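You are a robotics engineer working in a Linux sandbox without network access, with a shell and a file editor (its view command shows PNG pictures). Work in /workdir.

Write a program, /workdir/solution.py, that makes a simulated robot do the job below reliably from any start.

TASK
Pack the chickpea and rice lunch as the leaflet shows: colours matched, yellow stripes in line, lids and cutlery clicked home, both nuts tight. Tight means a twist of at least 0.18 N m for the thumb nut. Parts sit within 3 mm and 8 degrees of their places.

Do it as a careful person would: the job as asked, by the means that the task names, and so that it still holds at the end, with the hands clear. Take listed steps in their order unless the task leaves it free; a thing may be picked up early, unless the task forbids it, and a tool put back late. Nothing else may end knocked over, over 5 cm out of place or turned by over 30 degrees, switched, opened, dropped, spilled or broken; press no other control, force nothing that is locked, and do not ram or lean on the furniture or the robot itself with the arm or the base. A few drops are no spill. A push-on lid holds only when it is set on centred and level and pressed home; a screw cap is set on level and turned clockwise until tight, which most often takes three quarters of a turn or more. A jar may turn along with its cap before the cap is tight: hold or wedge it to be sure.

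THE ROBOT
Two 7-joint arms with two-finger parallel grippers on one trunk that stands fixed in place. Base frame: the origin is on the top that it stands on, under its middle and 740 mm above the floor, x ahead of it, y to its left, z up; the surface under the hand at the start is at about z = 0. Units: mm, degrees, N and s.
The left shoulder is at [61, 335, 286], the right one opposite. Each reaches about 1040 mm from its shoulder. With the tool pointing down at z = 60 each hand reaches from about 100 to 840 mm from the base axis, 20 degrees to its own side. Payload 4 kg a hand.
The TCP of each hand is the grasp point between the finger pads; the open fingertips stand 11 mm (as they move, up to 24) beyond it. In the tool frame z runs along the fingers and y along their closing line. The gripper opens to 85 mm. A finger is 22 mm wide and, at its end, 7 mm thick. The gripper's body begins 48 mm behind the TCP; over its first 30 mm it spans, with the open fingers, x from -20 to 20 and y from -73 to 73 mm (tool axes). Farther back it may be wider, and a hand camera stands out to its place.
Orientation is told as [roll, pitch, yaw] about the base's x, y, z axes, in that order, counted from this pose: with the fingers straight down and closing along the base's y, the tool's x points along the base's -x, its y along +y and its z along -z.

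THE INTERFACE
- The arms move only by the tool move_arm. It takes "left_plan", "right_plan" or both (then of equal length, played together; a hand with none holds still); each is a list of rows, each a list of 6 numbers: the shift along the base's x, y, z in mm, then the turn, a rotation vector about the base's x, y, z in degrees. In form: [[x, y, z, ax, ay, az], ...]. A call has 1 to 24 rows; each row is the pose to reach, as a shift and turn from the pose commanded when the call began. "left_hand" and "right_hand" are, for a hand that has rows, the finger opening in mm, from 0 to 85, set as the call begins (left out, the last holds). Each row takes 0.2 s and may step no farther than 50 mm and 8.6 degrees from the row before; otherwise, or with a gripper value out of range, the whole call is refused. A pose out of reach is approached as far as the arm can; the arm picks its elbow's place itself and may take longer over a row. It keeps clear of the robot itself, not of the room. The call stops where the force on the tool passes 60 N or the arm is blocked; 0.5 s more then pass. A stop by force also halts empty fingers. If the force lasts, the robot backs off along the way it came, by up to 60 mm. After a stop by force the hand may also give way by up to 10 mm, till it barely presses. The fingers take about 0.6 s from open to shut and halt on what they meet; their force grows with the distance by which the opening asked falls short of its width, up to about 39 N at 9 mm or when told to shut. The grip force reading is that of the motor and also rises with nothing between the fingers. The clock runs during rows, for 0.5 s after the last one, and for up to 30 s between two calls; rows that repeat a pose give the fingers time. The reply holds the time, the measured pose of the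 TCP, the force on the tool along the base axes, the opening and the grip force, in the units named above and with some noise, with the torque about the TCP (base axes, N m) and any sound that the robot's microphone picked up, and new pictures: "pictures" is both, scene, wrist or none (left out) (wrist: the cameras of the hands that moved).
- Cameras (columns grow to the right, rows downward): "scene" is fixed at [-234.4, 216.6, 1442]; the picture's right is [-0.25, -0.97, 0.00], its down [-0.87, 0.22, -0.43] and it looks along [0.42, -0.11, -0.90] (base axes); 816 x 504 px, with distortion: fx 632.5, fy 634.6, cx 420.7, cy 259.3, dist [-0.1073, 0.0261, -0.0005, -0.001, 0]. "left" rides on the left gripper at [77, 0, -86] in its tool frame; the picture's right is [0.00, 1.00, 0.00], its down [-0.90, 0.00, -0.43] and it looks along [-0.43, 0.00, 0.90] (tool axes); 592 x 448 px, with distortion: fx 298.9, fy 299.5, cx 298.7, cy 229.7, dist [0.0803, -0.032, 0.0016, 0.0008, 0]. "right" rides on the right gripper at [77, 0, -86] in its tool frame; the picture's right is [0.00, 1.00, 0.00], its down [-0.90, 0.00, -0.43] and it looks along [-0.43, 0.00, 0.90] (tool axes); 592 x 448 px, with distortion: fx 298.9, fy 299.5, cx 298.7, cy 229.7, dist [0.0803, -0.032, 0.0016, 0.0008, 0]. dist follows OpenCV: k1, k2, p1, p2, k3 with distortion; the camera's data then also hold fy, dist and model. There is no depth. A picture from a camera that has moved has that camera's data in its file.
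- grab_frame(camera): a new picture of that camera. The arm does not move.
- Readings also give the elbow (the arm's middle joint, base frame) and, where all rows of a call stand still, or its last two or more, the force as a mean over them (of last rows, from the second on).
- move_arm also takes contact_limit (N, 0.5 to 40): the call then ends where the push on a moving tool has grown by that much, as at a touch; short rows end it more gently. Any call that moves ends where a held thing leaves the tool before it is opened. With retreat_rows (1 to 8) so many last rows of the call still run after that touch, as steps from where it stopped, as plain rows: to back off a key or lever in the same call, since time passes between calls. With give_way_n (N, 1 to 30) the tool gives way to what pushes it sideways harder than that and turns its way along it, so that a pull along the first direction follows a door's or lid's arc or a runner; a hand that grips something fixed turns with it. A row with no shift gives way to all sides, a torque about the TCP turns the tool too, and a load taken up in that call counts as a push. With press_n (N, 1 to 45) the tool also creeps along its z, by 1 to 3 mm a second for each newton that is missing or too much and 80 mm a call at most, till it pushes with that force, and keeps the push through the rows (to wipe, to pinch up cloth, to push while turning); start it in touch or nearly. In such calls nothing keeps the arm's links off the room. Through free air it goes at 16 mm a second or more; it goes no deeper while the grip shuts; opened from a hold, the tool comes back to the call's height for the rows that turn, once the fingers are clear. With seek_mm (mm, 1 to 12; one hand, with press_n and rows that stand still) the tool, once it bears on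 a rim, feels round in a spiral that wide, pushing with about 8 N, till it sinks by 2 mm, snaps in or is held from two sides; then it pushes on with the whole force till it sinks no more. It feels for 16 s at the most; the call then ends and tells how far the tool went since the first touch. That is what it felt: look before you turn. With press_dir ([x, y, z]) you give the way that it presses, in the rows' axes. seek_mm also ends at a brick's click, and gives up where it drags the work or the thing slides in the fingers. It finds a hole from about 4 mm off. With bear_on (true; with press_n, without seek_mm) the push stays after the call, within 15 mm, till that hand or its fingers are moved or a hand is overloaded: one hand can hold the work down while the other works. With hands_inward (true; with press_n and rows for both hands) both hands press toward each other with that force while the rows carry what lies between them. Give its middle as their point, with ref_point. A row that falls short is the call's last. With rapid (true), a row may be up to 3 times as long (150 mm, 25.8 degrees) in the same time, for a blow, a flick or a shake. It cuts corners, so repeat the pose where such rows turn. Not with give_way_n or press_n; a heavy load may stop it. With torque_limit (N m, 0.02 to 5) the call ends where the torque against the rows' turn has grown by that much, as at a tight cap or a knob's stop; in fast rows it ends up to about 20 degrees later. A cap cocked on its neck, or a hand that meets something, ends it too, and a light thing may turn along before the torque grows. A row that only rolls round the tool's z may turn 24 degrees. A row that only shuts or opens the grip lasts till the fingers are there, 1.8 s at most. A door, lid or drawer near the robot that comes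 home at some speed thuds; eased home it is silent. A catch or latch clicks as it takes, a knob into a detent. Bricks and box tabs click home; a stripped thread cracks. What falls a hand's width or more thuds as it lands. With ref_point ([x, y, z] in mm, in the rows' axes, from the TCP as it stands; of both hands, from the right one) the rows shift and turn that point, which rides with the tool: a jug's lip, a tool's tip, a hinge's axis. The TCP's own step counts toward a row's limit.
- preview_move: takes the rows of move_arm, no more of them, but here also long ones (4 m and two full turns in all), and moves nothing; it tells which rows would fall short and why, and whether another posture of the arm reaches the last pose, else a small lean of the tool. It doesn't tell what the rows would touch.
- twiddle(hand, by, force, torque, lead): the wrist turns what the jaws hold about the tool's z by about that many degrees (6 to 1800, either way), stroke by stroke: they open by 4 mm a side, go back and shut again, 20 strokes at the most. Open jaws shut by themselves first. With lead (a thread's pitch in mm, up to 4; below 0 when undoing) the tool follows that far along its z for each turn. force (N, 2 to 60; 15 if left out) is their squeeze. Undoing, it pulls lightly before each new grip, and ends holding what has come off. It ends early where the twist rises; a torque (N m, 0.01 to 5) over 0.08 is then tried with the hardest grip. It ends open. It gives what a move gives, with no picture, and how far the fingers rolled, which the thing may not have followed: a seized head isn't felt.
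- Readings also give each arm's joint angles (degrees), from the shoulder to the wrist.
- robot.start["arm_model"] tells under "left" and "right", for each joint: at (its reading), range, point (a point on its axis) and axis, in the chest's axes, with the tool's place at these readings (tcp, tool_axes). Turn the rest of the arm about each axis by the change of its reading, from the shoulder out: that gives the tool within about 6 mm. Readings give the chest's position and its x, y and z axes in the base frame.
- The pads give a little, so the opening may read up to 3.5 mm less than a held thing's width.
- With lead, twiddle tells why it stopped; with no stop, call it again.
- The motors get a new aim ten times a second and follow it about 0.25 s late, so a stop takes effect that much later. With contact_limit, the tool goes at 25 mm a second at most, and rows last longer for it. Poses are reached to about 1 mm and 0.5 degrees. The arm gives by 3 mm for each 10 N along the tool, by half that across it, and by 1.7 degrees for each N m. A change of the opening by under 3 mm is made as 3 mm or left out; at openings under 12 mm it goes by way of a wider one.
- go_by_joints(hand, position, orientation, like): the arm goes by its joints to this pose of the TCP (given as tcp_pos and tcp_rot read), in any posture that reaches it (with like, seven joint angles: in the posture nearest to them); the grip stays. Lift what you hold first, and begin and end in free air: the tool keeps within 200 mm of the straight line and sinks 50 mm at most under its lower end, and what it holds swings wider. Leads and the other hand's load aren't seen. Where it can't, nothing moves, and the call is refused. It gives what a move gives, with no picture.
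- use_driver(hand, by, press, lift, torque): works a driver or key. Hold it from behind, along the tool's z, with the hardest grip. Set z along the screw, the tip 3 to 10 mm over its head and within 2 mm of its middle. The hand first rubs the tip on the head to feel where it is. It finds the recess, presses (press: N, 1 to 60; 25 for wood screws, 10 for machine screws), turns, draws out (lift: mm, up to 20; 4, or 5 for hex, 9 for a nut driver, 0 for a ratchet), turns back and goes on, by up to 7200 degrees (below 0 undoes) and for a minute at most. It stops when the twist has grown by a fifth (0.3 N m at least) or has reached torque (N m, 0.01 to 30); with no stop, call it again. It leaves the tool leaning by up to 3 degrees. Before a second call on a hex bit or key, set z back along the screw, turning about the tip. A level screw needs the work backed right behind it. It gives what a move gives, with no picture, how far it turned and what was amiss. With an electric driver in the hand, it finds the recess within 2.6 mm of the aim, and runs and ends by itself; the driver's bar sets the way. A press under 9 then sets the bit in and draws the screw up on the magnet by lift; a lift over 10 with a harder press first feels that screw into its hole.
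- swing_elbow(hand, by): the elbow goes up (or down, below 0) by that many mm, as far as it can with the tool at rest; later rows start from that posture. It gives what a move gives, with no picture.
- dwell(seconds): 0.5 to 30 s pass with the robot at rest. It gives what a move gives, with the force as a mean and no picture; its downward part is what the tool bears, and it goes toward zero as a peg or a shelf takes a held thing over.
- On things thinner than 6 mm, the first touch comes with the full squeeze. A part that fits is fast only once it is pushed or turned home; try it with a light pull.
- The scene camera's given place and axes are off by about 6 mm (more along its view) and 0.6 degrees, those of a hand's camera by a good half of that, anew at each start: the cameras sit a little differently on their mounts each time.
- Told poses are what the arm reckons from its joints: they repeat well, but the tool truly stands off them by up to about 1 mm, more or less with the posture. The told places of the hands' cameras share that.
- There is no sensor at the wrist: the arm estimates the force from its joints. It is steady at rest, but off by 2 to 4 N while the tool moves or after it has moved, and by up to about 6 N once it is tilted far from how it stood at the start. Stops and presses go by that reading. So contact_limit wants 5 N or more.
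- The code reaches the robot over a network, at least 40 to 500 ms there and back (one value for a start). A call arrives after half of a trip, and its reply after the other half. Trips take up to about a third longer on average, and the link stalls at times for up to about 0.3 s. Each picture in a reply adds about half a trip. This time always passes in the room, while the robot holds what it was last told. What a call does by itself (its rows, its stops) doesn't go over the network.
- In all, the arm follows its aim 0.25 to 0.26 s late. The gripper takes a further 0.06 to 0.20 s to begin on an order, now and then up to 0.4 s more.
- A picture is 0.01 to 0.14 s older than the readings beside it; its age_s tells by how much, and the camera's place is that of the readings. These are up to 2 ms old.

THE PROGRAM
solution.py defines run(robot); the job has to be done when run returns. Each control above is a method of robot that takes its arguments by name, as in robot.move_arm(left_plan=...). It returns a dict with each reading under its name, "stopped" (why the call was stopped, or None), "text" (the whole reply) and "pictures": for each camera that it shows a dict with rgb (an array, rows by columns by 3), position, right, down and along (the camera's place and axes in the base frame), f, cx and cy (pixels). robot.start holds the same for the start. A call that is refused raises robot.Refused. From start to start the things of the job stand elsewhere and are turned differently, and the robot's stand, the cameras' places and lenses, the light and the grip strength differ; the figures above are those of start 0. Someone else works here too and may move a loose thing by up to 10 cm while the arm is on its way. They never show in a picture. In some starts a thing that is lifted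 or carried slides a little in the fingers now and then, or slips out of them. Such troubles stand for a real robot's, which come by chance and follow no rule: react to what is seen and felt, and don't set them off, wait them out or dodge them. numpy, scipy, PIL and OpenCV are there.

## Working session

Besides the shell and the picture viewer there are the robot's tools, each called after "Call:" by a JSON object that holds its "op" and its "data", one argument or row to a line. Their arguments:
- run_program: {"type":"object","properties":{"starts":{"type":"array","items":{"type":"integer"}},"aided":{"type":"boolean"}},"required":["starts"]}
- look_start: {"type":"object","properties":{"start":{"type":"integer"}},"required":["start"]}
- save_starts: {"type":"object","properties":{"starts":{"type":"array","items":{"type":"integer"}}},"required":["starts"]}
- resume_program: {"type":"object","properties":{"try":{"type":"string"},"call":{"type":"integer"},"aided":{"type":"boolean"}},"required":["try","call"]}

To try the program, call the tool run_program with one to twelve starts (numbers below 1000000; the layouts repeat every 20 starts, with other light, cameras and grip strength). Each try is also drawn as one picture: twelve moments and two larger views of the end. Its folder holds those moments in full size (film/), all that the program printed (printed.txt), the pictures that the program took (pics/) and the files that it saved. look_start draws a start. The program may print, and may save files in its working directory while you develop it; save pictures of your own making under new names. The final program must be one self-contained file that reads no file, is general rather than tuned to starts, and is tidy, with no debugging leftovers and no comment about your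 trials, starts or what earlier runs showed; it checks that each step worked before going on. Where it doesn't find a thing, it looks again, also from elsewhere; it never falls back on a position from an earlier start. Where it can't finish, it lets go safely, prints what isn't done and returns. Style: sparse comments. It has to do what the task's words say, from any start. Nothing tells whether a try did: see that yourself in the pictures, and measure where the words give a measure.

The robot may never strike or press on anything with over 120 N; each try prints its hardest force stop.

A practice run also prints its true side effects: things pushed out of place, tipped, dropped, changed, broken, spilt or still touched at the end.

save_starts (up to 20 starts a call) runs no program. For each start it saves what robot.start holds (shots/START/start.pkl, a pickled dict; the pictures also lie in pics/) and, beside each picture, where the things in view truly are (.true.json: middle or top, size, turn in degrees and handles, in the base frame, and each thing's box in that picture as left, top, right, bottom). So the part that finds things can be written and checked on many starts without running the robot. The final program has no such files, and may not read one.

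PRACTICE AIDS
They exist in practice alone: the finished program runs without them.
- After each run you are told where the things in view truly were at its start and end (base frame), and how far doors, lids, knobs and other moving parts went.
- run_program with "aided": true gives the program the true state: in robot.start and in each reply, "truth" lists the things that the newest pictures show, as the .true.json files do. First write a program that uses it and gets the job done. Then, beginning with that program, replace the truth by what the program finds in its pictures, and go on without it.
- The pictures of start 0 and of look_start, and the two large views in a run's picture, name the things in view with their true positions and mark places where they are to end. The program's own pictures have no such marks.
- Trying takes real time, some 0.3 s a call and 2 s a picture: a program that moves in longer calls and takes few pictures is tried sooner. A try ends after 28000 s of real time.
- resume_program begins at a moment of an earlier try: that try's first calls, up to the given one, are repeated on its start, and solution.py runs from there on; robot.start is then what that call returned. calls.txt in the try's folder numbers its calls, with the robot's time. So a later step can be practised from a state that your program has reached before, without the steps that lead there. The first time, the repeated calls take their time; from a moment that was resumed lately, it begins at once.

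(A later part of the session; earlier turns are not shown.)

```bash
cd /workdir; cat src/job.py
```

```text
# ---------------------------------------------------------------- the job

STEPS = (('tub',), ('lid',), ('shallow',), ('pot',), ('cap',), ('cover',), ('nut',), CUTLERY)
SNAPS = ('lid', 'cap', *CUTLERY)
FIXED, FIRM, SLIDING = [0.01] * 6, (2, 0.5, 0.05, 0.05, 0.05, 1), (3, 0.5, 3, 0.05, 4, 1)
TIGHT = 0.35
REGRIP = 8.0
HOPS = [(0, 0)] + [(r * np.cos(a), r * np.sin(a)) for r, count in ((1.2, 6), (2.4, 10))
                   for a in np.arange(count) * 2 * np.pi / count]
Choice = namedtuple('Choice', 'cost part hand grip skew seat', defaults=[None] * 4)


class Packer(Looker):
    def __init__(self, robot):
        super().__init__(robot)
        self.failures, self.knocks = [], 0
        self.unheard, self.doubts = [], []
        self.rod_views = []
        self.set_aside, self.missed = False, None

    # ---- choosing grips and places

    def cost(self, hand, part, pose, opening):
        """How bad it is to have the hand there; infinite where it would touch or has failed twice."""
        failed = sum(ramp(max(distance(pose, at), angle(pose, at)), 30, 10)
                     for h, p, at in self.failures if h is hand and p is part)
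        least = min(self.room(raised(pose, up), opening, part) for up in (0, 25, 50))
        if least < 1.5 or failed > 1.9 or self.room(pose, GRIPS[part.kind][0], part) < 0:
            return np.inf
        return 2 * ramp(least, 6, 1.5) + 0.3 * ramp(least, 20, 6) + 1.5 * failed

    def setting(self, hand, part, hold, known=None):
        """The cheapest seat for a part that is held like this."""
        known = {} if known is None else known
        best = (np.inf, None)
        for seat in self.seats(part):
            pose = seat.pose @ inv(hold)
            key = (hand.side, *np.round(pose[:3, :3].ravel(), 2), *np.round(pose[:2, 3]))
            if key not in known:
                known[key] = hand.strain(pose) + 0.5 * hand.strain(raised(pose, 90))
                if part.kind == 'nut' and tilt_of(pose @ DOWN) > 3:
                    known[key] = np.inf
                if known[key] < np.inf:
                    known[key] += self.cost(hand, part, pose, GRIPS[part.kind][0] + 6)
            best = min(best, (known[key] + angle(pose, hand.aim) / 1500 * (hand.load is part), seat), key=lambda b: b[0])
        return best

    def choose(self, part, hands):
        """The cheapest hand and grip, with the seat that they reach, if any. A skew grip reaches none."""
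        width, offers = GRIPS[part.kind][0], []
        for skew, hand, (cost, grip) in product([np.eye(4), *skews(part)], hands, grips(part)):
            pose = part.pose @ skew @ grip
            cost += hand.strain(pose) + 0.5 * (hand.strain(raised(pose, 60)) == np.inf) + 0.2 * (hand is not self.busy)
            offers.append((cost + (REGRIP + tilt_of(skew) / 8) * (tilt_of(skew) > 1), hand, grip, skew))
        best, known = Choice(np.inf, part), {}
        for cost, hand, grip, skew in sorted(offers, key=lambda offer: offer[0]):
            if cost >= best.cost:
                break
            lift = max(0, 1.5 - self.headroom(part.pose @ skew @ grip, width))
            grip, seat = raised(grip, min(lift, 2)), None
            cost += lift / 3 + self.cost(hand, part, part.pose @ skew @ grip, width + 12)
            if cost < best.cost and tilt_of(skew) < 1:
                extra, seat = self.setting(hand, part, inv(grip), known)
                cost += min(extra, REGRIP)
            if cost < best.cost:
                best = Choice(cost, part, hand, grip, skew, seat)
        return best

    def clearing(self, hand):
        """A free spot on the mat where the load can be put down and taken anew, or else the place it came from."""
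        part, chart = hand.load, self.ground.chart
        free = self.ground.mat.copy()
        for other in self.parts:
            at = other.last if other.pose is None else other.pose
            if other is not part and at is not None:
                free &= ~chart.footprint(other, at, LEEWAY * (self.box_moved and other in self.packed))
        space = CELL * cv2.distanceTransform(np.uint8(free), cv2.DIST_L2, 5)
        points = np.vstack([part.skin[::4] * share for share in (1, 0.6, 0.2)])
        onward = [min((h.ease(seat.pose) for seat in self.seats(part)), default=0) for h in self.hands]
        offers = []
        for x, y, yaw in product(range(230, 560, 25), range(-300, 600, 25), range(0, 360, 30)):
            place = shift(x, y, MAT) @ turn(z=yaw)
            room, pose = space[chart.cells(apply(place, points))].min(), place @ inv(hand.hold)
            if room > 10:
                again = min(h.ease(pose) + cost for h, cost in zip(self.hands, onward))
                offers.append((hand.strain(pose) + min(again, REGRIP) + 2 * ramp(room, 70, 10)
                               + distance(place, self.deep.pose) / 500 + distance(pose, hand.aim) / 1000, place))
        for cost, place in sorted(offers, key=lambda offer: offer[0]):
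            if cost + self.cost(hand, part, place @ inv(hand.hold), GRIPS[part.kind][0] + 12) < np.inf:
                return place
        return part.last

    @contextmanager
    def attempt(self, hand, part, pose):
        """Counts any trouble against this pose of the hand."""
        try:
            yield
        except Trouble:
            self.failures.append((hand, part, pose))
            raise

    # ---- taking

    def fetch(self, parts):
        """Goes for the easiest of the parts; tells whether a hand can get at any."""
        cost, part, hand, grip, skew, seat = min((self.choose(p, self.hands) for p in parts), key=lambda c: c.cost)
        if cost == np.inf:
            return False
        note('=====', part.name, cost, hand.side, grip, tilt_of(skew), seat is not None)
        with self.attempt(hand, part, part.pose @ skew @ grip):
            self.rod_views = []
            if seat and part.colour == 'teal':
                over = tool(*self.deep.pose[:2, 3], ROD_TOP, yaw_of(seat.pose @ grip))
                self.rod_views = [self.travel(hand, self.viewpoint(hand, over, 110, -15), 85, look=True)]
            self.inspect(hand, part, skew @ grip)
        choice = self.choose(part, [hand])
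        if choice.hand:
            with self.attempt(hand, part, part.pose @ choice.skew @ choice.grip):
                self.grasp(hand, part, choice.grip, choice.skew)
        return True

    def make_room(self, part):
        """Takes a neighbour away from a part that no hand can get at, or else has the part looked at anew."""
        self.failures = []
        near = [p for p in self.standing(part) if p not in self.packed
                and distance(p.pose, part.pose) < p.radius + part.radius + 30]
        note('make room', part.name, [p.name for p in near])
        if near and self.fetch(near):
            self.set_aside = True
        else:
            part.lose(part.pose)

    def inspect(self, hand, part, grip):
        """Measures the part from two near views on the way down to it."""
        views = [self.travel(hand, self.viewpoint(hand, part.pose @ grip, 110, 45), 85, look=True)]
        obstacles = self.obstacles(part, part.pose)
        part.pose, support = fit(part, views, part.pose, (8, 8, 1, 1, 1, 8), (8, 4, 2), obstacles)
        if support > 0.3:
            views.append(self.travel(hand, self.viewpoint(hand, part.pose @ grip, 60, -10), look=True))
            part.pose, support = self.measure(part, views, obstacles)
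        if support < 0.45:
            part.lose(part.pose)
            raise Trouble(f'the {part.name} is not where it was')

    def grasp(self, hand, part, grip, skew):
        width, pose = GRIPS[part.kind][0], part.pose @ skew @ grip
        self.travel(hand, raised(pose, 60), width + 14)
        hand.way(hand.from_polar(np.r_[450, -25 * hand.sign, 200, hand.polar(pose)[3], 0, 0, 0]), lambda at: at[2, 3] > 150)
        if not hand.reaches([hand.aim, pose]):
            raise Trouble(f'the {hand.side} arm cannot get down to the {part.name}')
        hand.go(raised(pose, 25))
        # A low part that the last grip missed is taken with the fingertips down on the ground.
        lowest = raised(pose, -5 * (part is self.missed and part.height < 15))
        stopped = hand.play(paced([hand.aim, lowest], 6) + [lowest], look=True, contact_limit=8)
        if stopped and hand.pose[2, 3] > pose[2, 3] + 5.5:
            note('met', pose, hand.pose, hand.read('force'), hand.view() and '')
            part.lose(part.pose)
            raise Trouble(f'the fingers met something at the {part.name}')
        seen, support = fit(part, [hand.view()], part.pose, (2, 2, 0.05, 0.05, 0.05, 2), (5, 3, 1.5),
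                            self.obstacles(part, pose))
        note('before', inv(part.pose) @ seen, support, bool(stopped), distance(hand.pose, pose))
        if support < 0.3 and tilt_of(skew) < 1 or distance(seen, part.pose) > 4:
            part.lose(part.pose)
            raise Trouble(f'the {part.name} is not between the fingers')
        hand.play([raised(hand.aim, 1.5 if stopped else 0)] * 3, 0, look=True)
        note('grip', part.name, hand.read('finger_gap'), hand.read('grip_force'), hand.read('force'))
        if not max(width / 2, width - 4) < hand.read('finger_gap') < width + 4 + tilt_of(skew) / 6:
            hand.play([hand.aim] * 2, min(width + 14, 85))
            part.lose(part.pose)
            self.missed = part
            raise Trouble(f'the grip missed the {part.name}')
        off = inv(hand.pose) @ part.pose @ skew @ grip
        hand.load, hand.hold = part, twist(off[:3, 3] * (1, 0, 1), rotvec(off) * (0, 1, 0)) @ inv(grip)
        part.lose(part.pose)
        hand.hold = hand.fit_load(hand.view(), FIRM, (3, 1.5, 1))[0]
        note('held', (hand.hold @ grip)[:3, 3])
        askew = hand.read('finger_gap') > width + 1.2 or tilt_of(part.last if part.kind == 'nut' else skew) > 1
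        self.set_aside, self.missed = askew or part is self.missed, None
        if hand.feel(raised(hand.aim, 25), 18, 4):
            self.release(hand)
            raise Trouble(f'the {part.name} is caught')

    def check_hold(self, hand, view):
        """Follows a load that has slid in the fingers; tells whether it is still held well enough."""
        _, still = hand.fit_load(view, FIXED, (1,))
        firm, support = hand.fit_load(view, FIRM, (2, 1, 1))
        free, best = max((hand.fit_load(view, SLIDING, (4, 2, 1, 1), sunk) for sunk in (0, -3, 3, 7)), key=lambda f: f[1])
        note('hold', still, firm[:3, 3] - hand.hold[:3, 3], support, free[:3, 3] - hand.hold[:3, 3], angle(free, hand.hold), best)
        slid = still < 0.5 * best or still < 0.15
        if slid or hand.load.period and best > support + 0.12:
            hand.hold = free
        elif support > still + 0.08:
            hand.hold = firm
        view.load = [(solid, view.tool @ hand.hold) for solid in hand.load.solids]
        self.set_aside |= slid
        return not self.set_aside

    # ---- setting

    def release(self, hand):
        part, hand.load = hand.load, None
        part.pose = hand.pose @ hand.hold
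        hand.play([hand.aim] * 2, GRIPS[part.kind][0] + 7)
        hand.go(raised(hand.aim, 30), step=15)

    def put_down(self, hand):
        part = hand.load
        pose = self.clearing(hand) @ inv(hand.hold)
        note('put down', part.name, pose)
        with self.attempt(hand, part, pose):
            self.travel(hand, raised(pose, 60))
            hand.go(raised(pose, 15), step=20)
            hand.feel(raised(pose, -12), 6)
        self.release(hand)
        part.pose = levelled(part.pose, MAT)

    def set_back(self, hand):
        hand.feel(raised(hand.aim, -5 - (hand.pose @ hand.hold)[2, 3]), 6, 4)
        self.release(hand)

    def outlook(self, hand, seat):
        """A pose over the seat from which the camera sees it past the load."""
        view, offers = copy.copy(hand.seen), []
        for x, y in ((0, 0), (-35, 0), (-60, 0), (15, 30), (15, -30), (15, 70), (15, -70)):
            with suppress(Trouble):
                view.tool = self.viewpoint(hand, seat.pose @ inv(hand.hold) @ shift(x, y), seat.entry + 20)
                view.load = [(solid, view.tool @ hand.hold) for solid in hand.load.solids]
                near = apply(seat.host.pose, seat.guide.skin)
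                near = near[np.linalg.norm(near - seat.pose[:3, 3], axis=1) < hand.load.radius + 30]
                merit = np.sqrt(np.mean(view.within(view.project(near)) & ~view.hidden(near, ())))
                merit += np.sqrt(shown(view, self.deep, self.deep.pose, ())) - np.hypot(x, y) / 400
                offers.append((merit, view.tool))
        if not offers:
            raise Trouble('there is no room over the box')
        return max(offers, key=lambda offer: offer[0])[1]

    def deliver(self, hand):
        part = hand.load
        seat = self.setting(hand, part, hand.hold)[1]
        if seat is None or self.box_moved or self.set_aside:
            return self.put_down(hand)
        with self.attempt(hand, part, seat.pose @ inv(hand.hold)):
            views = [self.travel(hand, self.outlook(hand, seat), look=True)]
            if not self.check_hold(hand, views[0]) or self.setting(hand, part, hand.hold)[1] is None:
                return self.put_down(hand)
            self.box_moved = not self.measure_box(views)
            if self.box_moved:
                raise Trouble('the box is not where it was')
            views.append(self.travel(hand, raised(seat.pose, seat.entry + 8) @ inv(hand.hold), look=True))
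            if not self.check_hold(hand, views[1]):
                return self.put_down(hand)
            self.measure_box(views)
            self.measure_seat(self.rod_views + views, seat)
            self.lower(hand, seat)
        if part.kind == 'nut':
            return self.run_down(hand, seat)
        home = part.kind not in SNAPS or self.press(hand)
        self.release(hand)
        self.check_seat(hand, part, seat)
        if not home:
            self.unheard.append(part)
            if self.unheard.count(part) < 3:
                self.packed.remove(part)
                raise Trouble(f'the {part.name} did not click home')
            self.doubts.append(f'the {part.name} was not heard to click home')

    def lower(self, hand, seat):
        """Lets the load down into its seat, and feels round for the way in where it stands on an edge."""
        kind = hand.load.kind
        rest = {'lid': 4.5, 'cap': 4.5, 'fork': 6, 'spoon': 6, 'nut': 8}.get(kind, 3)

        def height():
            return (inv(seat.pose) @ hand.pose @ hand.hold)[2, 3]

        for x, y in HOPS:
            goal = shift(x, y) @ seat.pose @ inv(hand.hold)
            above = raised(goal, seat.entry + 2.5)
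            hand.follow([hand.aim, raised(hand.aim, max(0, above[2, 3] - hand.aim[2, 3])), above], step=8)
            if not hand.feel(raised(goal, max(seat.entry - 5, 0)), 6, 1) and seat.entry > 20:
                hand.feel(raised(goal, 5), 8, 4)
            note('  hop', x, y, inv(seat.pose) @ hand.pose @ hand.hold, hand.read('force'))
            if height() < seat.entry - 2.5 and not hand.heard:
                hand.feel(raised(goal, -8), 7, 1.5)
                note('  down', inv(seat.pose) @ hand.pose @ hand.hold, hand.read('force'))
            if height() < rest or hand.heard:
                return
        self.set_aside = True
        hand.go(raised(hand.aim, seat.entry + 10 - height()), step=8)
        raise Trouble(f'the {hand.load.name} does not go into its place')

    def press(self, hand):
        """Presses the load home, harder each time; tells whether it was heard to snap."""
        for force in (14, 24, 34):
            if hand.heard:
                break
            hand.feel(raised(hand.aim, -force - 6), force)
            note('  press', force, hand.pose @ hand.hold, hand.heard)
        return hand.heard

    def check_seat(self, hand, part, seat):
        """Counts the part as packed once a picture shows it in its place."""
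        part.pose = seat.pose
        over = tool(*seat.pose[:3, 3], yaw_of(hand.aim))
        for up, back in ((100, 0), (140, 40)):
            view = self.travel(hand, self.viewpoint(hand, over, up, back), 85, look=True)
            self.packed.append(part)
            self.measure_box([view])
            self.packed.pop()
            pose, support = fit(part, [view], seat.pose, SEATED, (3, 1.5, 1), self.obstacles(part, seat.pose))
            note('RESULT', part.name, inv(seat.pose) @ pose, support)
            if support > 0.4 and distance(pose, seat.pose) < 3:
                part.pose = pose
                self.packed.append(part)
                return
        part.lose(seat.pose)
        raise Trouble(f'the {part.name} is not seen in its place')

    # ---- the nuts

    def upright(self, hand, nut, roll):
        """The hand over a rod, with its fingertips just above the cover's ear."""
        x, y = nut.pose[:2, 3]
        z = MAT + DEEP + SHALLOW + EAR + 5 + fingertip(GRIPS['nut'][0])
        return tool(x, y, z, hand.polar(tool(x, y, z, 0))[1] + roll)

    def roll_to(self, hand, nut, roll):
        hand.roll(hand.wound() - roll)
        hand.go(self.upright(hand, nut, roll), step=5)

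    def run_down(self, hand, seat):
        """Spins a nut most of the way down. Tightened alone, it would lever the cover off the other rod."""
        nut, width = hand.load, GRIPS['nut'][0]
        hand.load, nut.pose = None, shift(*(hand.pose @ hand.hold)[:2, 3], seat.pose[2, 3] + 2)
        left = 4.5 * 360
        for _ in range(12):
            start = hand.wound()
            hand.roll(np.clip(start - 75, 5, left), torque_limit=0.5)
            left -= start - hand.wound()
            note('    turned', left, hand.read('force'), hand.read('moment'), hand.pose, hand.read('joint angles'))
            hand.play([hand.aim], width + 9)
            if left < 20:
                break
            self.roll_to(hand, nut, 285)
            hand.play([hand.aim], 0)
            if abs(hand.read('finger_gap') - width) > 3.5:
                hand.play([hand.aim], width + 14)
                hand.go(raised(hand.aim, 40), step=15)
                nut.lose(nut.pose)
                raise Trouble('the nut has come off its rod')
        self.packed.append(nut)
        hand.go(raised(hand.aim, 40), width + 12, step=15)

    def tighten(self, nut):
        """Twists a nut tight; tells how far the fingers rolled until then."""
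        width = GRIPS['nut'][0]
        if self.box_moved:
            self.find_box()
        hand = min(self.hands, key=lambda h: h.ease(nut.pose) + 0.3 * (h is not self.busy))
        view = self.travel(hand, self.viewpoint(hand, self.upright(hand, nut, 240), 55, 10), 85, look=True)
        self.box_moved = not self.measure_box([view])
        ear = self.deep.pose @ shift(np.sign(apply(inv(self.deep.pose), nut.pose[:3, 3])[0]) * ROD)
        guess = shift(*ear[:2, 3], nut.pose[2, 3])
        nut.pose, support = fit(nut, [view], guess, (0.7, 0.7, 3, 0.01, 0.01, 0.01), (4, 2, 1))
        note('nut', guess, nut.pose, support)
        if self.box_moved or support < 0.35:
            nut.pose = guess
            raise Trouble('the nut is not seen on its rod')
        pose = self.upright(hand, nut, 240)
        hand.go(raised(pose, 25), width + 14)
        stopped, turned = hand.play(paced([hand.aim, pose], 6), contact_limit=8), 0.0
        while not stopped and turned < 8 * 360:
            self.roll_to(hand, nut, 240)
            hand.take(self.robot.twiddle(hand=hand.side, by=180, torque=TIGHT, lead=1.0), moved=True)
            stopped, turned = hand.reply['stopped'], turned + max(hand.reply['fingers rolled'], 1)
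            note('  twiddle', hand.reply['fingers rolled'], hand.reply['strokes'], stopped, hand.pose, hand.wound(), hand.read('joint angles'), hand.read('moment'))
        hand.play([hand.aim], width + 14)
        hand.go(raised(hand.aim, 40), step=15)
        if 'torque asked' not in (stopped or ''):
            raise Trouble('the nut did not get tight')
        return turned

    def tighten_both(self):
        """Tightens the nuts in turn until one is found still tight after the other."""
        nuts, tight = self.packed[:-3:-1], 0
        for k in range(8):
            try:
                turned = self.tighten(nuts[k % 2])
                note('===== tighten', turned)
                tight += 1
                if tight > 2 and turned < 60:
                    return
            except (Trouble, self.robot.Refused) as trouble:
                self.report(trouble)
                tight = 0
        if tight < 2:
            self.doubts.append('the nuts are not both tight')

    # ---- the steps

    def report(self, trouble):
        note('TROUBLE', trouble)
        self.knocks += isinstance(trouble, Blocked)
        if self.knocks > 3 or self.vain_searches > 5:
            raise trouble
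        print(f'{trouble}; trying again')

    def install(self, parts):
        """Packs one of these parts."""
        for _ in range(32):
            try:
                if self.busy.load:
                    self.deliver(self.busy)
                elif self.box_moved:
                    self.find_box()
                elif lost := [p for p in (parts if self.vain_searches else self.loose()) if p.pose is None]:
                    self.locate(lost[0])
                elif not self.fetch(parts):
                    self.make_room(parts[0])
            except (Trouble, self.robot.Refused) as trouble:
                self.report(trouble)
            if self.packed[-1] in parts:
                return
        raise Trouble(f'the {parts[0].name} could not be packed')

    def pack(self):
        self.take_stock()
        for kinds in STEPS:
            while parts := [p for p in self.loose() if p.kind in kinds]:
                self.install(parts)
            if kinds == ('nut',):
                self.tighten_both()

    def finish(self):
        """Puts down what is still held and takes the hand away."""
        hand = self.busy
        for way in (self.put_down, self.set_back, self.release):
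            if hand and hand.load:
                with suppress(Trouble, self.robot.Refused):
                    way(hand)
        if hand:
            with suppress(Trouble, self.robot.Refused):
                self.travel(hand, hand.park)


def run(robot):
    packer = Packer(robot)
    try:
        packer.pack()
    except Exception as trouble:
        print(f'Giving up: {trouble}.')
    packer.finish()
    undone = [f'the {part.name} is not packed' for part in packer.loose()] + packer.doubts
    print('Not done: ' + '; '.join(undone) + '.' if undone else 'The lunch is packed.')
```

```bash
cd /workdir; cat src/head.py src/geo.py src/parts.py src/plan.py
```

```text
"""Packs the chickpea and rice lunch box in the order of its leaflet."""
import copy
from collections import namedtuple
from contextlib import contextmanager, suppress
from functools import lru_cache
from itertools import product

import cv2
import numpy as np
from numpy.linalg import inv
from scipy.spatial.transform import Rotation
# ---------------------------------------------------------------- geometry

def shift(x=0.0, y=0.0, z=0.0):
    T = np.eye(4)
    T[:3, 3] = x, y, z
    return T


def twist(move=(0, 0, 0), degrees=(0, 0, 0)):
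    T = shift(*move)
    T[:3, :3] = cv2.Rodrigues(np.radians(np.asarray(degrees, float)))[0]
    return T


def turn(x=0.0, y=0.0, z=0.0):
    return twist(degrees=(x, y, z))


def apply(T, points):
    return np.asarray(points, float) @ T[:3, :3].T + T[:3, 3]


def rotvec(T):
    return Rotation.from_matrix(T[:3, :3]).as_rotvec(degrees=True)


def wrap(degrees, period=360.0):
    return (degrees + period / 2) % period - period / 2


def yaw_of(T):
    """Heading of a frame, read from its y axis."""
    return np.degrees(np.arctan2(-T[0, 1], T[1, 1]))


def tilt_of(T):
    return np.degrees(np.arccos(np.clip(T[2, 2], -1, 1)))


def distance(A, B):
    return np.linalg.norm(A[:3, 3] - B[:3, 3])


def angle(A, B):
    return np.linalg.norm(rotvec(A @ inv(B)))


def levelled(T, z=None):
    return shift(T[0, 3], T[1, 3], T[2, 3] if z is None else z) @ turn(z=yaw_of(T))


def rounded(length, width, radius):
    corners = []
    for k, (sx, sy) in enumerate(((1, 1), (-1, 1), (-1, -1), (1, -1))):
        a = np.radians(np.linspace(90 * k, 90 * k + 90, 13))
        corners.append(np.c_[sx * (length / 2 - radius) + radius * np.cos(a),
                             sy * (width / 2 - radius) + radius * np.sin(a)])
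    return np.vstack(corners)


def oval(length, width=None):
    a = np.radians(np.arange(0, 360, 6))
    return np.c_[length / 2 * np.cos(a), (width or length) / 2 * np.sin(a)]


FACETS = np.c_[np.cos(np.radians(np.arange(0, 360, 15))), np.sin(np.radians(np.arange(0, 360, 15)))]


class Solid:
    """A convex outline drawn out along z; with a wall it is an open cup. Without a colour it shows no edges."""

    def __init__(self, outline, low, high, colour=None, at=None, wall=0.0, floor=0.0, hole=False):
        self.outline = np.asarray(outline, float)
        self.low, self.high, self.colour = low, high, colour
        self.wall, self.floor, self.hole = wall, floor, hole
        self.at = np.eye(4) if at is None else at
        self.reach = (self.outline @ FACETS.T).max(0)
        self.middle = apply(self.at, np.r_[self.outline.mean(0), (low + high) / 2])
        self.radius = np.hypot(np.linalg.norm(self.outline - self.outline.mean(0), axis=1).max(), (high - low) / 2)
        sides = np.roll(self.outline, -1, 0) - self.outline
        length = np.linalg.norm(sides, axis=1)
        ends = np.cumsum(length)
        count = int(np.clip(ends[-1] / 3, 12, 120))
        along = (np.arange(count) + 0.5) * ends[-1] / count
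        k = np.searchsorted(ends, along)
        self.tangents = sides[k] / length[k, None]
        self.points = self.outline[k] + self.tangents * (along - ends[k] + length[k])[:, None]
        self.normals = np.c_[self.tangents[:, 1], -self.tangents[:, 0]]

    def clearance(self, pose, points):
        """Distance of the points from the solid, negative inside."""
        p = apply(inv(pose @ self.at), points)
        side = (p[:, :2] @ FACETS.T - self.reach).max(1)
        rise = np.maximum(p[:, 2] - self.high, self.low - p[:, 2])
        outer = np.hypot(np.maximum(side, 0), np.maximum(rise, 0)) + np.minimum(np.maximum(side, rise), 0)
        if self.wall:
            outer = np.maximum(outer, np.minimum(-side - self.wall, p[:, 2] - self.low - self.floor))
        return outer

    def hides(self, pose, points, eye, grow=0.0):
        """Which of the points the solid hides from the eye."""
        back = inv(pose @ self.at)
        p = apply(back, points)
        d = apply(back, eye) - p
        rate = d[:, :2] @ FACETS.T
        rate[np.abs(rate) < 1e-9] = 1e-9
        room = self.reach - p[:, :2] @ FACETS.T
        dz = np.where(np.abs(d[:, 2]) < 1e-9, 1e-9, d[:, 2])
        t0, t1 = (self.low - grow - p[:, 2]) / dz, (self.high + grow - p[:, 2]) / dz
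        first = np.maximum(np.minimum(t0, t1), 0.6 / np.linalg.norm(d, axis=1))
        last = np.minimum(np.maximum(t0, t1), 1)

        def span(offset):
            t = (room + offset) / rate
            return (np.maximum(first, np.where(rate < 0, t, -1).max(1)),
                    np.minimum(last, np.where(rate > 0, t, 2).min(1)))

        a, b = span(grow)
        if not self.wall:
            return b > a
        c, e = span(-self.wall - grow)
        sunk = np.minimum(p[:, 2] + a * dz, p[:, 2] + b * dz) < self.low + self.floor - 0.5
        return (b > a) & ((c > a + 1e-6) | (e < b - 1e-6) | sunk)

    def skin(self, step=8.0):
        rim = self.points[::max(1, int(step / 3))]
        levels = np.linspace(self.low, self.high, int(np.ceil((self.high - self.low) / step)) + 1)
        return apply(self.at, np.vstack([np.c_[rim, np.full(len(rim), z)] for z in levels]))

    def edges(self, eye):
        """Edge points that face the eye, with their tangents, outward directions and kinds."""
        eye = apply(inv(self.at), eye)
        sight = eye[:2] - self.points
        lean = (sight * self.normals).sum(1) / np.hypot(np.linalg.norm(sight, axis=1), eye[2] - self.high)
        pixel = np.linalg.norm(eye) / 300
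        depth = lean * (self.high - self.low) / pixel
        found = []

        def add(keep, z, kind, inset=0.0, sign=1):
            zero = np.zeros(keep.sum())
            found.append((np.c_[(self.points - inset * self.normals)[keep], zero + z],
                          np.c_[self.tangents[keep], zero], sign * np.c_[self.normals[keep], zero], zero + kind))

        if self.hole:
            add(np.ones(len(lean), bool), self.high, CREASE, sign=-1)
        else:
            add(lean <= 0, self.high, OUTLINE)
            add(lean > 0, self.low, FOOT)
            if not self.wall or self.wall > 2 * pixel:
                add(depth > 3, self.high, CREASE)
            if self.wall > 2 * pixel:
                add(lean < -0.05, self.high, CREASE, self.wall, -1)
            if self.wall:
                add((lean > 0) & (depth + self.wall / pixel > 1.5), self.high, LIP, self.wall, -1)
            ray = self.outline - eye[:2]
            aim = ray.mean(0)
            if self.high - self.low > 8 and np.linalg.norm(aim) > 1 and (eye[:2] @ FACETS.T > self.reach + 2).any():
                bearing = np.arctan2(aim[0] * ray[:, 1] - aim[1] * ray[:, 0], ray @ aim)
                z = np.arange(self.low + 2.5, self.high - 2, 3.0)
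                for k, sign in ((bearing.argmax(), 1), (bearing.argmin(), -1)):
                    out = sign * np.array([-ray[k, 1], ray[k, 0], 0]) / np.linalg.norm(ray[k])
                    found.append((np.c_[np.tile(self.outline[k], (len(z), 1)), z], np.tile([0, 0, 1.0], (len(z), 1)),
                                  np.tile(out, (len(z), 1)), np.full(len(z), OUTLINE)))
        points, tangents, outward, kinds = (np.concatenate(f) for f in zip(*found))
        R = self.at[:3, :3]
        return apply(self.at, points), tangents @ R.T, outward @ R.T, kinds.astype(int)


OUTLINE, FOOT, CREASE, LIP = range(4)


def block(x0, x1, y0, y1, z0, z1, colour=None, radius=0.3):
    return Solid(rounded(x1 - x0, y1 - y0, radius), z0, z1, colour, shift((x0 + x1) / 2, (y0 + y1) / 2))


def fingertip(gap):
    """How far the fingertips stand beyond the TCP."""
    return np.sqrt(57.5 ** 2 - (gap / 2 - 5.7) ** 2) - 33


@lru_cache(None)
def fingers(gap):
    """The solids of the hand that its camera can see, in the tool frame."""
    tip, half = fingertip(gap), gap / 2

    def side(profile, width):
        upright = np.array([[0, 0, 1, 0], [1, 0, 0, 0], [0, 1, 0, 0], [0, 0, 0, 1.0]])
        return [Solid(profile, -width / 2, width / 2, at=flip @ upright) for flip in (np.eye(4), turn(z=180))]

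    return (side([(half, tip - 38), (half + 8, tip - 38), (half + 7, tip), (half, tip)], 22)
            + side([(half + 5, tip - 50), (half + 14, tip - 50), (half + 12, tip - 22), (half + 7, tip - 10),
                    (half + 5, tip - 10)], 16)
            + side([(half + 2, tip - 52), (half + 28, tip - 58), (half + 31, tip - 50), (half + 13, tip - 32),
                    (half + 2, tip - 38)], 28)
            + side([(8, -84), (68, -92), (half + 31, tip - 52), (half + 2, tip - 42)], 28)
            + side([(7, -84), (20, -90), (half + 14, tip - 47), (half + 2, tip - 40)], 40)
            + [block(-22, 22, -40, 40, -90, -62)])


@lru_cache(None)
def gripper(gap):
    return fingers(gap) + [Solid(oval(78), -150, -76), Solid(oval(94), -330, -145), block(35, 106, -26, 26, -128, -66),
                           block(-58, -30, -15, 15, -128, -85), block(30, 70, -46, 46, -172, -145)]
# ---------------------------------------------------------------- the parts (origin: middle of the underside)

MAT = 6.0
ROD, ROD_TOP = 106.0, 128.0
DEEP, SHALLOW, FLOOR, PLATE, EAR = 62.0, 44.0, 4.0, 5.0, 8.0
FRAMES = {'white': -42.0, 'red': 42.0}
RINGS = {'orange': (45.0, 26.0), 'blue': (-45.0, 26.0), 'yellow': (45.0, -26.0), 'green': (-45.0, -26.0)}
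CLIPS = {'black': 36.0, 'white': -36.0}
CUTLERY = ('fork', 'spoon')
CONTENTS = {'red tub': ('red', 'orange'), 'white tub': ('grain',), 'orange pot': ('orange', 'red'),
            'blue pot': ('blue', 'cream'), 'yellow pot': ('yellow', 'cream')}


def shapes(kind, colour):
    body = rounded(186, 116, 7)
    ends = [shift(-ROD), shift(ROD)]

    def ears(height):
        return [Solid(oval(size), 0, height, 'teal', at, hole=size < 10) for size in (21.4, 7.7) for at in ends]

    if kind == 'rods':
        return [Solid(oval(5.4), 114, ROD_TOP - 0.3, 'steel', at) for at in ends]
    if kind == 'deep':
        return ([Solid(body, 0, DEEP, 'teal', wall=2.4, floor=FLOOR)]
                + [Solid(rounded(61, 106, 1), FLOOR, 10, c, shift(x), wall=3.4) for c, x in FRAMES.items()]
                + [Solid(rounded(25, 24.5, 6), 0, 10, 'teal', at) for at in ends]
                + [Solid(oval(5.4), 10, 114, None, at) for at in ends] + shapes('rods', 'steel'))
    if kind == 'shallow':
        return ([Solid(body, 0, SHALLOW, 'teal', wall=2.4, floor=FLOOR)] + ears(9.5)
                + [Solid(oval(45.4), FLOOR, 10, c, shift(*at), wall=2.8) for c, at in RINGS.items()])
    if kind == 'cover':
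        return ([Solid(body, 0, PLATE - 0.3, 'teal')] + ears(EAR)
                + [block(-44.4, 44.4, -6, 6, 26, 35, 'teal', 2), block(-43, -33, -6, 6, 5, 26), block(33, 43, -6, 6, 5, 26)]
                + [block(-12, 12, -58.4, -49, 5.2, 5.6, 'yellow')]
                + [block(x - 5, x + 5, y + dy - 1.3, y + dy + 1.3, PLATE, 13.5, c)
                   for c, y in CLIPS.items() for x in (-55, 8) for dy in (-9, 9)])
    if kind == 'tub':
        return [Solid(rounded(52, 98, 4), 0, 46, colour, wall=1.4, floor=38)]
    if kind == 'lid':
        return [Solid(rounded(57.3, 103.3, 1), 0, 12, colour)]
    if kind == 'pot':
        return [Solid(oval(38), 0, 30, colour, wall=1.2, floor=25)]
    if kind == 'cap':
        return [Solid(oval(42.6), 0, 12, colour)]
    if kind == 'nut':
        at = np.eye(4)
        return [Solid(oval(size), 4.5, 15.7, colour, at, hole=size < 10) for size in (26.5, 6.7)] + [Solid(oval(14), 0, 4.5)]
    if kind == 'spoon':
        return [block(-65, 23, -7, 7, 3, 10, colour, 2), block(-64, 23, -6, 6, 0, 2.5),
                Solid(oval(44.5, 31), 9.5, 11, colour, shift(43.5))]
    return [block(-65, 22, -6.7, 6.7, 1.5, 10, colour, 2),
            Solid([(20, -6), (34, -11.5), (65, -11.5), (65, 11.5), (34, 11.5), (20, 6)], 2, 5, colour)]


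class Part:
    def __init__(self, kind, colour):
        self.kind, self.colour = kind, colour
        self.name = kind if colour == 'teal' or kind in ('nut', *CUTLERY) else f'{colour} {kind}'
        self.solids = shapes(kind, colour)
        self.height = self.solids[0].high
        self.period = {'tub': 180, 'lid': 180, 'pot': 0, 'cap': 0, 'nut': 0}.get(kind, 360)
        self.looks = CONTENTS.get(self.name, (colour,))
        self.skin = np.vstack([s.skin() for s in self.solids if not s.hole and s.high - s.low > 1])
        self.radius = np.linalg.norm(self.skin[:, :2], axis=1).max()
        self.pose = self.last = None

    def lose(self, pose):
        self.pose, self.last = None, pose


class Assembly:
    """Parts that stand together, in the frame of the first."""

    def __init__(self, parts):
        self.colour, self.looks, self.height = parts[0].colour, parts[0].looks, parts[0].height
        self.solids = []
        for part in parts:
            frames = {id(s.at): inv(parts[0].pose) @ part.pose @ s.at for s in part.solids}
            for solid in part.solids:
                self.solids.append(copy.copy(solid))
                self.solids[-1].at = frames[id(solid.at)]
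                self.solids[-1].middle = apply(inv(parts[0].pose) @ part.pose, solid.middle)


def kit():
    return ([Part(kind, 'teal') for kind in ('deep', 'shallow', 'cover')]
            + [Part(kind, colour) for kind in ('lid', 'tub') for colour in FRAMES]
            + [Part(kind, colour) for kind in ('cap', 'pot') for colour in RINGS]
            + [Part('spoon', 'white'), Part('fork', 'black'), Part('nut', 'black'), Part('nut', 'black')])
# ---------------------------------------------------------------- grips and free room

# kind: width between the pads, height of the fingertips, spots (x, y), headings of the hand
GRIPS = {'tub': (52.0, 27.0, [(0, y) for y in (0, 10, -10, 21, -21)], (90, -90)),
         'lid': (57.3, 2.0, [(0, y) for y in (0, 10, -10, 21, -21)], (90, -90)),
         'shallow': (2.8, 20.0, [(x, y) for x in (0, 20, -20) for y in (56.8, -56.8)], (0, 180)),
         'cover': (12.2, 20.0, [(0, 0)], (0, 180)),
         'pot': (38.0, 12.0, [(0, 0)], range(0, 360, 15)),
         'cap': (43.6, 2.0, [(0, 0)], range(0, 360, 15)),
         'nut': (26.9, 3.0, [(0, 0)], range(0, 360, 15)),
         **dict.fromkeys(CUTLERY, (14.2, 1.8, [(x, 0) for x in (-23, 0, -46, 10, -54)], (0, 180)))}
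SIDE_LEANS = {'tub': (8, 15), 'lid': (6,), **dict.fromkeys(CUTLERY, (8, 15))}
MARGIN, LEEWAY = 18.0, 110.0


def grips(part):
    """Poses of the tool in the part's frame, each with its cost. A leaning hand takes low parts with its lower corner."""
    width, height, spots, headings = GRIPS[part.kind]
    for pitch in (0, 10, -10, 20, -20, 30, -30, 40, -40):
        lean = pitch * (height < 10)
        lift, back = 5 * np.sin(np.radians(abs(lean))), shift(6 * np.sign(lean), 0, -fingertip(width))
        for x, y in spots:
            off = np.hypot(x - spots[0][0], abs(y) - abs(spots[0][1]))
            for yaw in headings:
                yield abs(pitch) / 10 + off / 20, tool(x, y, height + lift, yaw, pitch) @ back


def skews(part):
    """Turns of a grip in the part's frame: towards upright where the part leans, or to the side of either finger."""
    _, height, spots, headings = GRIPS[part.kind]
    pivot, axis = shift(*spots[0], height + 4), np.cross((0, 0, 1), part.pose[2, :3])
    turns = [by * axis / np.linalg.norm(axis) for by in {min(tilt_of(part.pose), most) for most in (12, 25)} if by > 5]
    turns += [sign * by * turn(z=headings[0])[:3, 0] for by in SIDE_LEANS.get(part.kind, ()) for sign in (1, -1)]
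    return [pivot @ twist(degrees=by) @ inv(pivot) for by in turns]


@lru_cache(None)
def hand_skin(gap):
    return np.vstack([solid.skin(12) for solid in gripper(gap)])


class Seat:
    """A place on a packed part. The entry is the height over it at which a load first meets the guide."""

    def __init__(self, host, at, entry, guide=None):
        self.host, self.at, self.entry, self.guide = host, at, entry, guide or host

    @property
    def pose(self):
        return self.host.pose @ self.at


class Scene:
    """Where everything is thought to be."""

    def __init__(self):
        self.parts = kit()
        self.deep, self.shallow, self.cover = self.parts[:3]
        self.rods = Part('rods', 'steel')
        self.ground = None
        self.fixtures = [(Solid(oval(104), 0, 345), shift(60, y)) for y in (-332, 332)]
        self.packed = [self.deep]
        self.box_moved = False

    def seats(self, part):
        """The places that the leaflet allows for the part."""
        kind, colour = part.kind, part.colour
        if kind == 'tub':
            bases = [(self.deep, shift(FRAMES[colour], 0, FLOOR), 6)]
        elif kind == 'pot':
            bases = [(self.shallow, shift(*RINGS[colour], FLOOR), 6)]
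        elif kind in ('lid', 'cap'):
            bases = [(p, shift(z=p.height - 8), 8) for p in self.parts if p.colour == colour and p.kind in ('tub', 'pot')]
        elif kind in CUTLERY:
            bases = [(self.cover, shift(0, CLIPS[colour], PLATE), 8.5)]
        else:
            z = {'shallow': DEEP, 'cover': DEEP + SHALLOW, 'nut': DEEP + SHALLOW + EAR}[kind]
            spots = [shift(x, 0, z) for x in ((-ROD, ROD) if kind == 'nut' else (0,))]
            bases = [(self.deep, at, ROD_TOP - z, self.rods) for at in spots
                     if not any(p.kind == kind and distance(p.pose, self.deep.pose @ at) < 50 for p in self.packed)]
        turns = {0: range(0, 360, 15), 180: (0, 180), 360: (0,)}[part.period]
        return [Seat(host, at @ turn(z=yaw), *rest) for host, at, *rest in bases if host in self.packed for yaw in turns]

    def loose(self):
        return [p for p in self.parts if p not in self.packed]

    def standing(self, but=None):
        return [p for p in self.parts if p.pose is not None and p is not but]

    def obstacles(self, but=None, near=None, reach=200.0):
        return [(s, p.pose) for p in self.standing(but) if near is None or distance(p.pose, near) < reach + p.radius
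                for s in p.solids if s.radius > 12]

    def room(self, pose, gap, but=None):
        """The hand's least distance from the things and the leaflet, and its body's from the mat."""
        skin = hand_skin(round(gap))
        least = min(50.0, apply(pose, skin[skin[:, 2] < -10])[:, 2].min() - MAT)
        points = [apply(p.pose, p.skin) for p in self.standing(but) if distance(p.pose, pose) < 260 + p.radius]
        if points:
            points = apply(inv(pose), np.vstack(points))
            for solid in gripper(round(gap)):
                near = points[np.linalg.norm(points - solid.middle, axis=1) < solid.radius + least]
                least = min(least, solid.clearance(np.eye(4), near).min(initial=least))
        for solid, at in self.fixtures:
            least = min(least, solid.clearance(at, apply(pose, skin)).min())
        return least

    def headroom(self, pose, gap):
        """The hand's height over the mat or the table."""
        points = apply(pose, hand_skin(round(gap)))
        return (points[:, 2] - self.ground.level(points)).min()

    def passes(self, hand, pose, wary=False):
        """Whether the hand and its load keep above the things and off the leaflet; if wary, above a moved box too."""
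        if self.ground is None:
            return pose[2, 3] > 320
        points = apply(pose, hand_skin(round(GRIPS[hand.load.kind][0] if hand.load else 85))[::3])
        if hand.load:
            points = np.vstack([points, apply(pose @ hand.hold, hand.load.skin[::3])])
        if points[:, 2].min() < 62:
            return False
        for part in self.standing(hand.load):
            low = points[points[:, 2] < part.pose[2, 3] + part.skin[:, 2].max() + MARGIN]
            local = apply(inv(part.pose), low)[:, :2]
            margin = MARGIN + LEEWAY * (part in self.packed and (wary or self.box_moved))
            if (np.abs(local) < np.abs(part.skin[:, :2]).max(0) + margin).all(1).any():
                return False
        return all(s.clearance(at, points).min() > 10 for s, at in self.fixtures)
```

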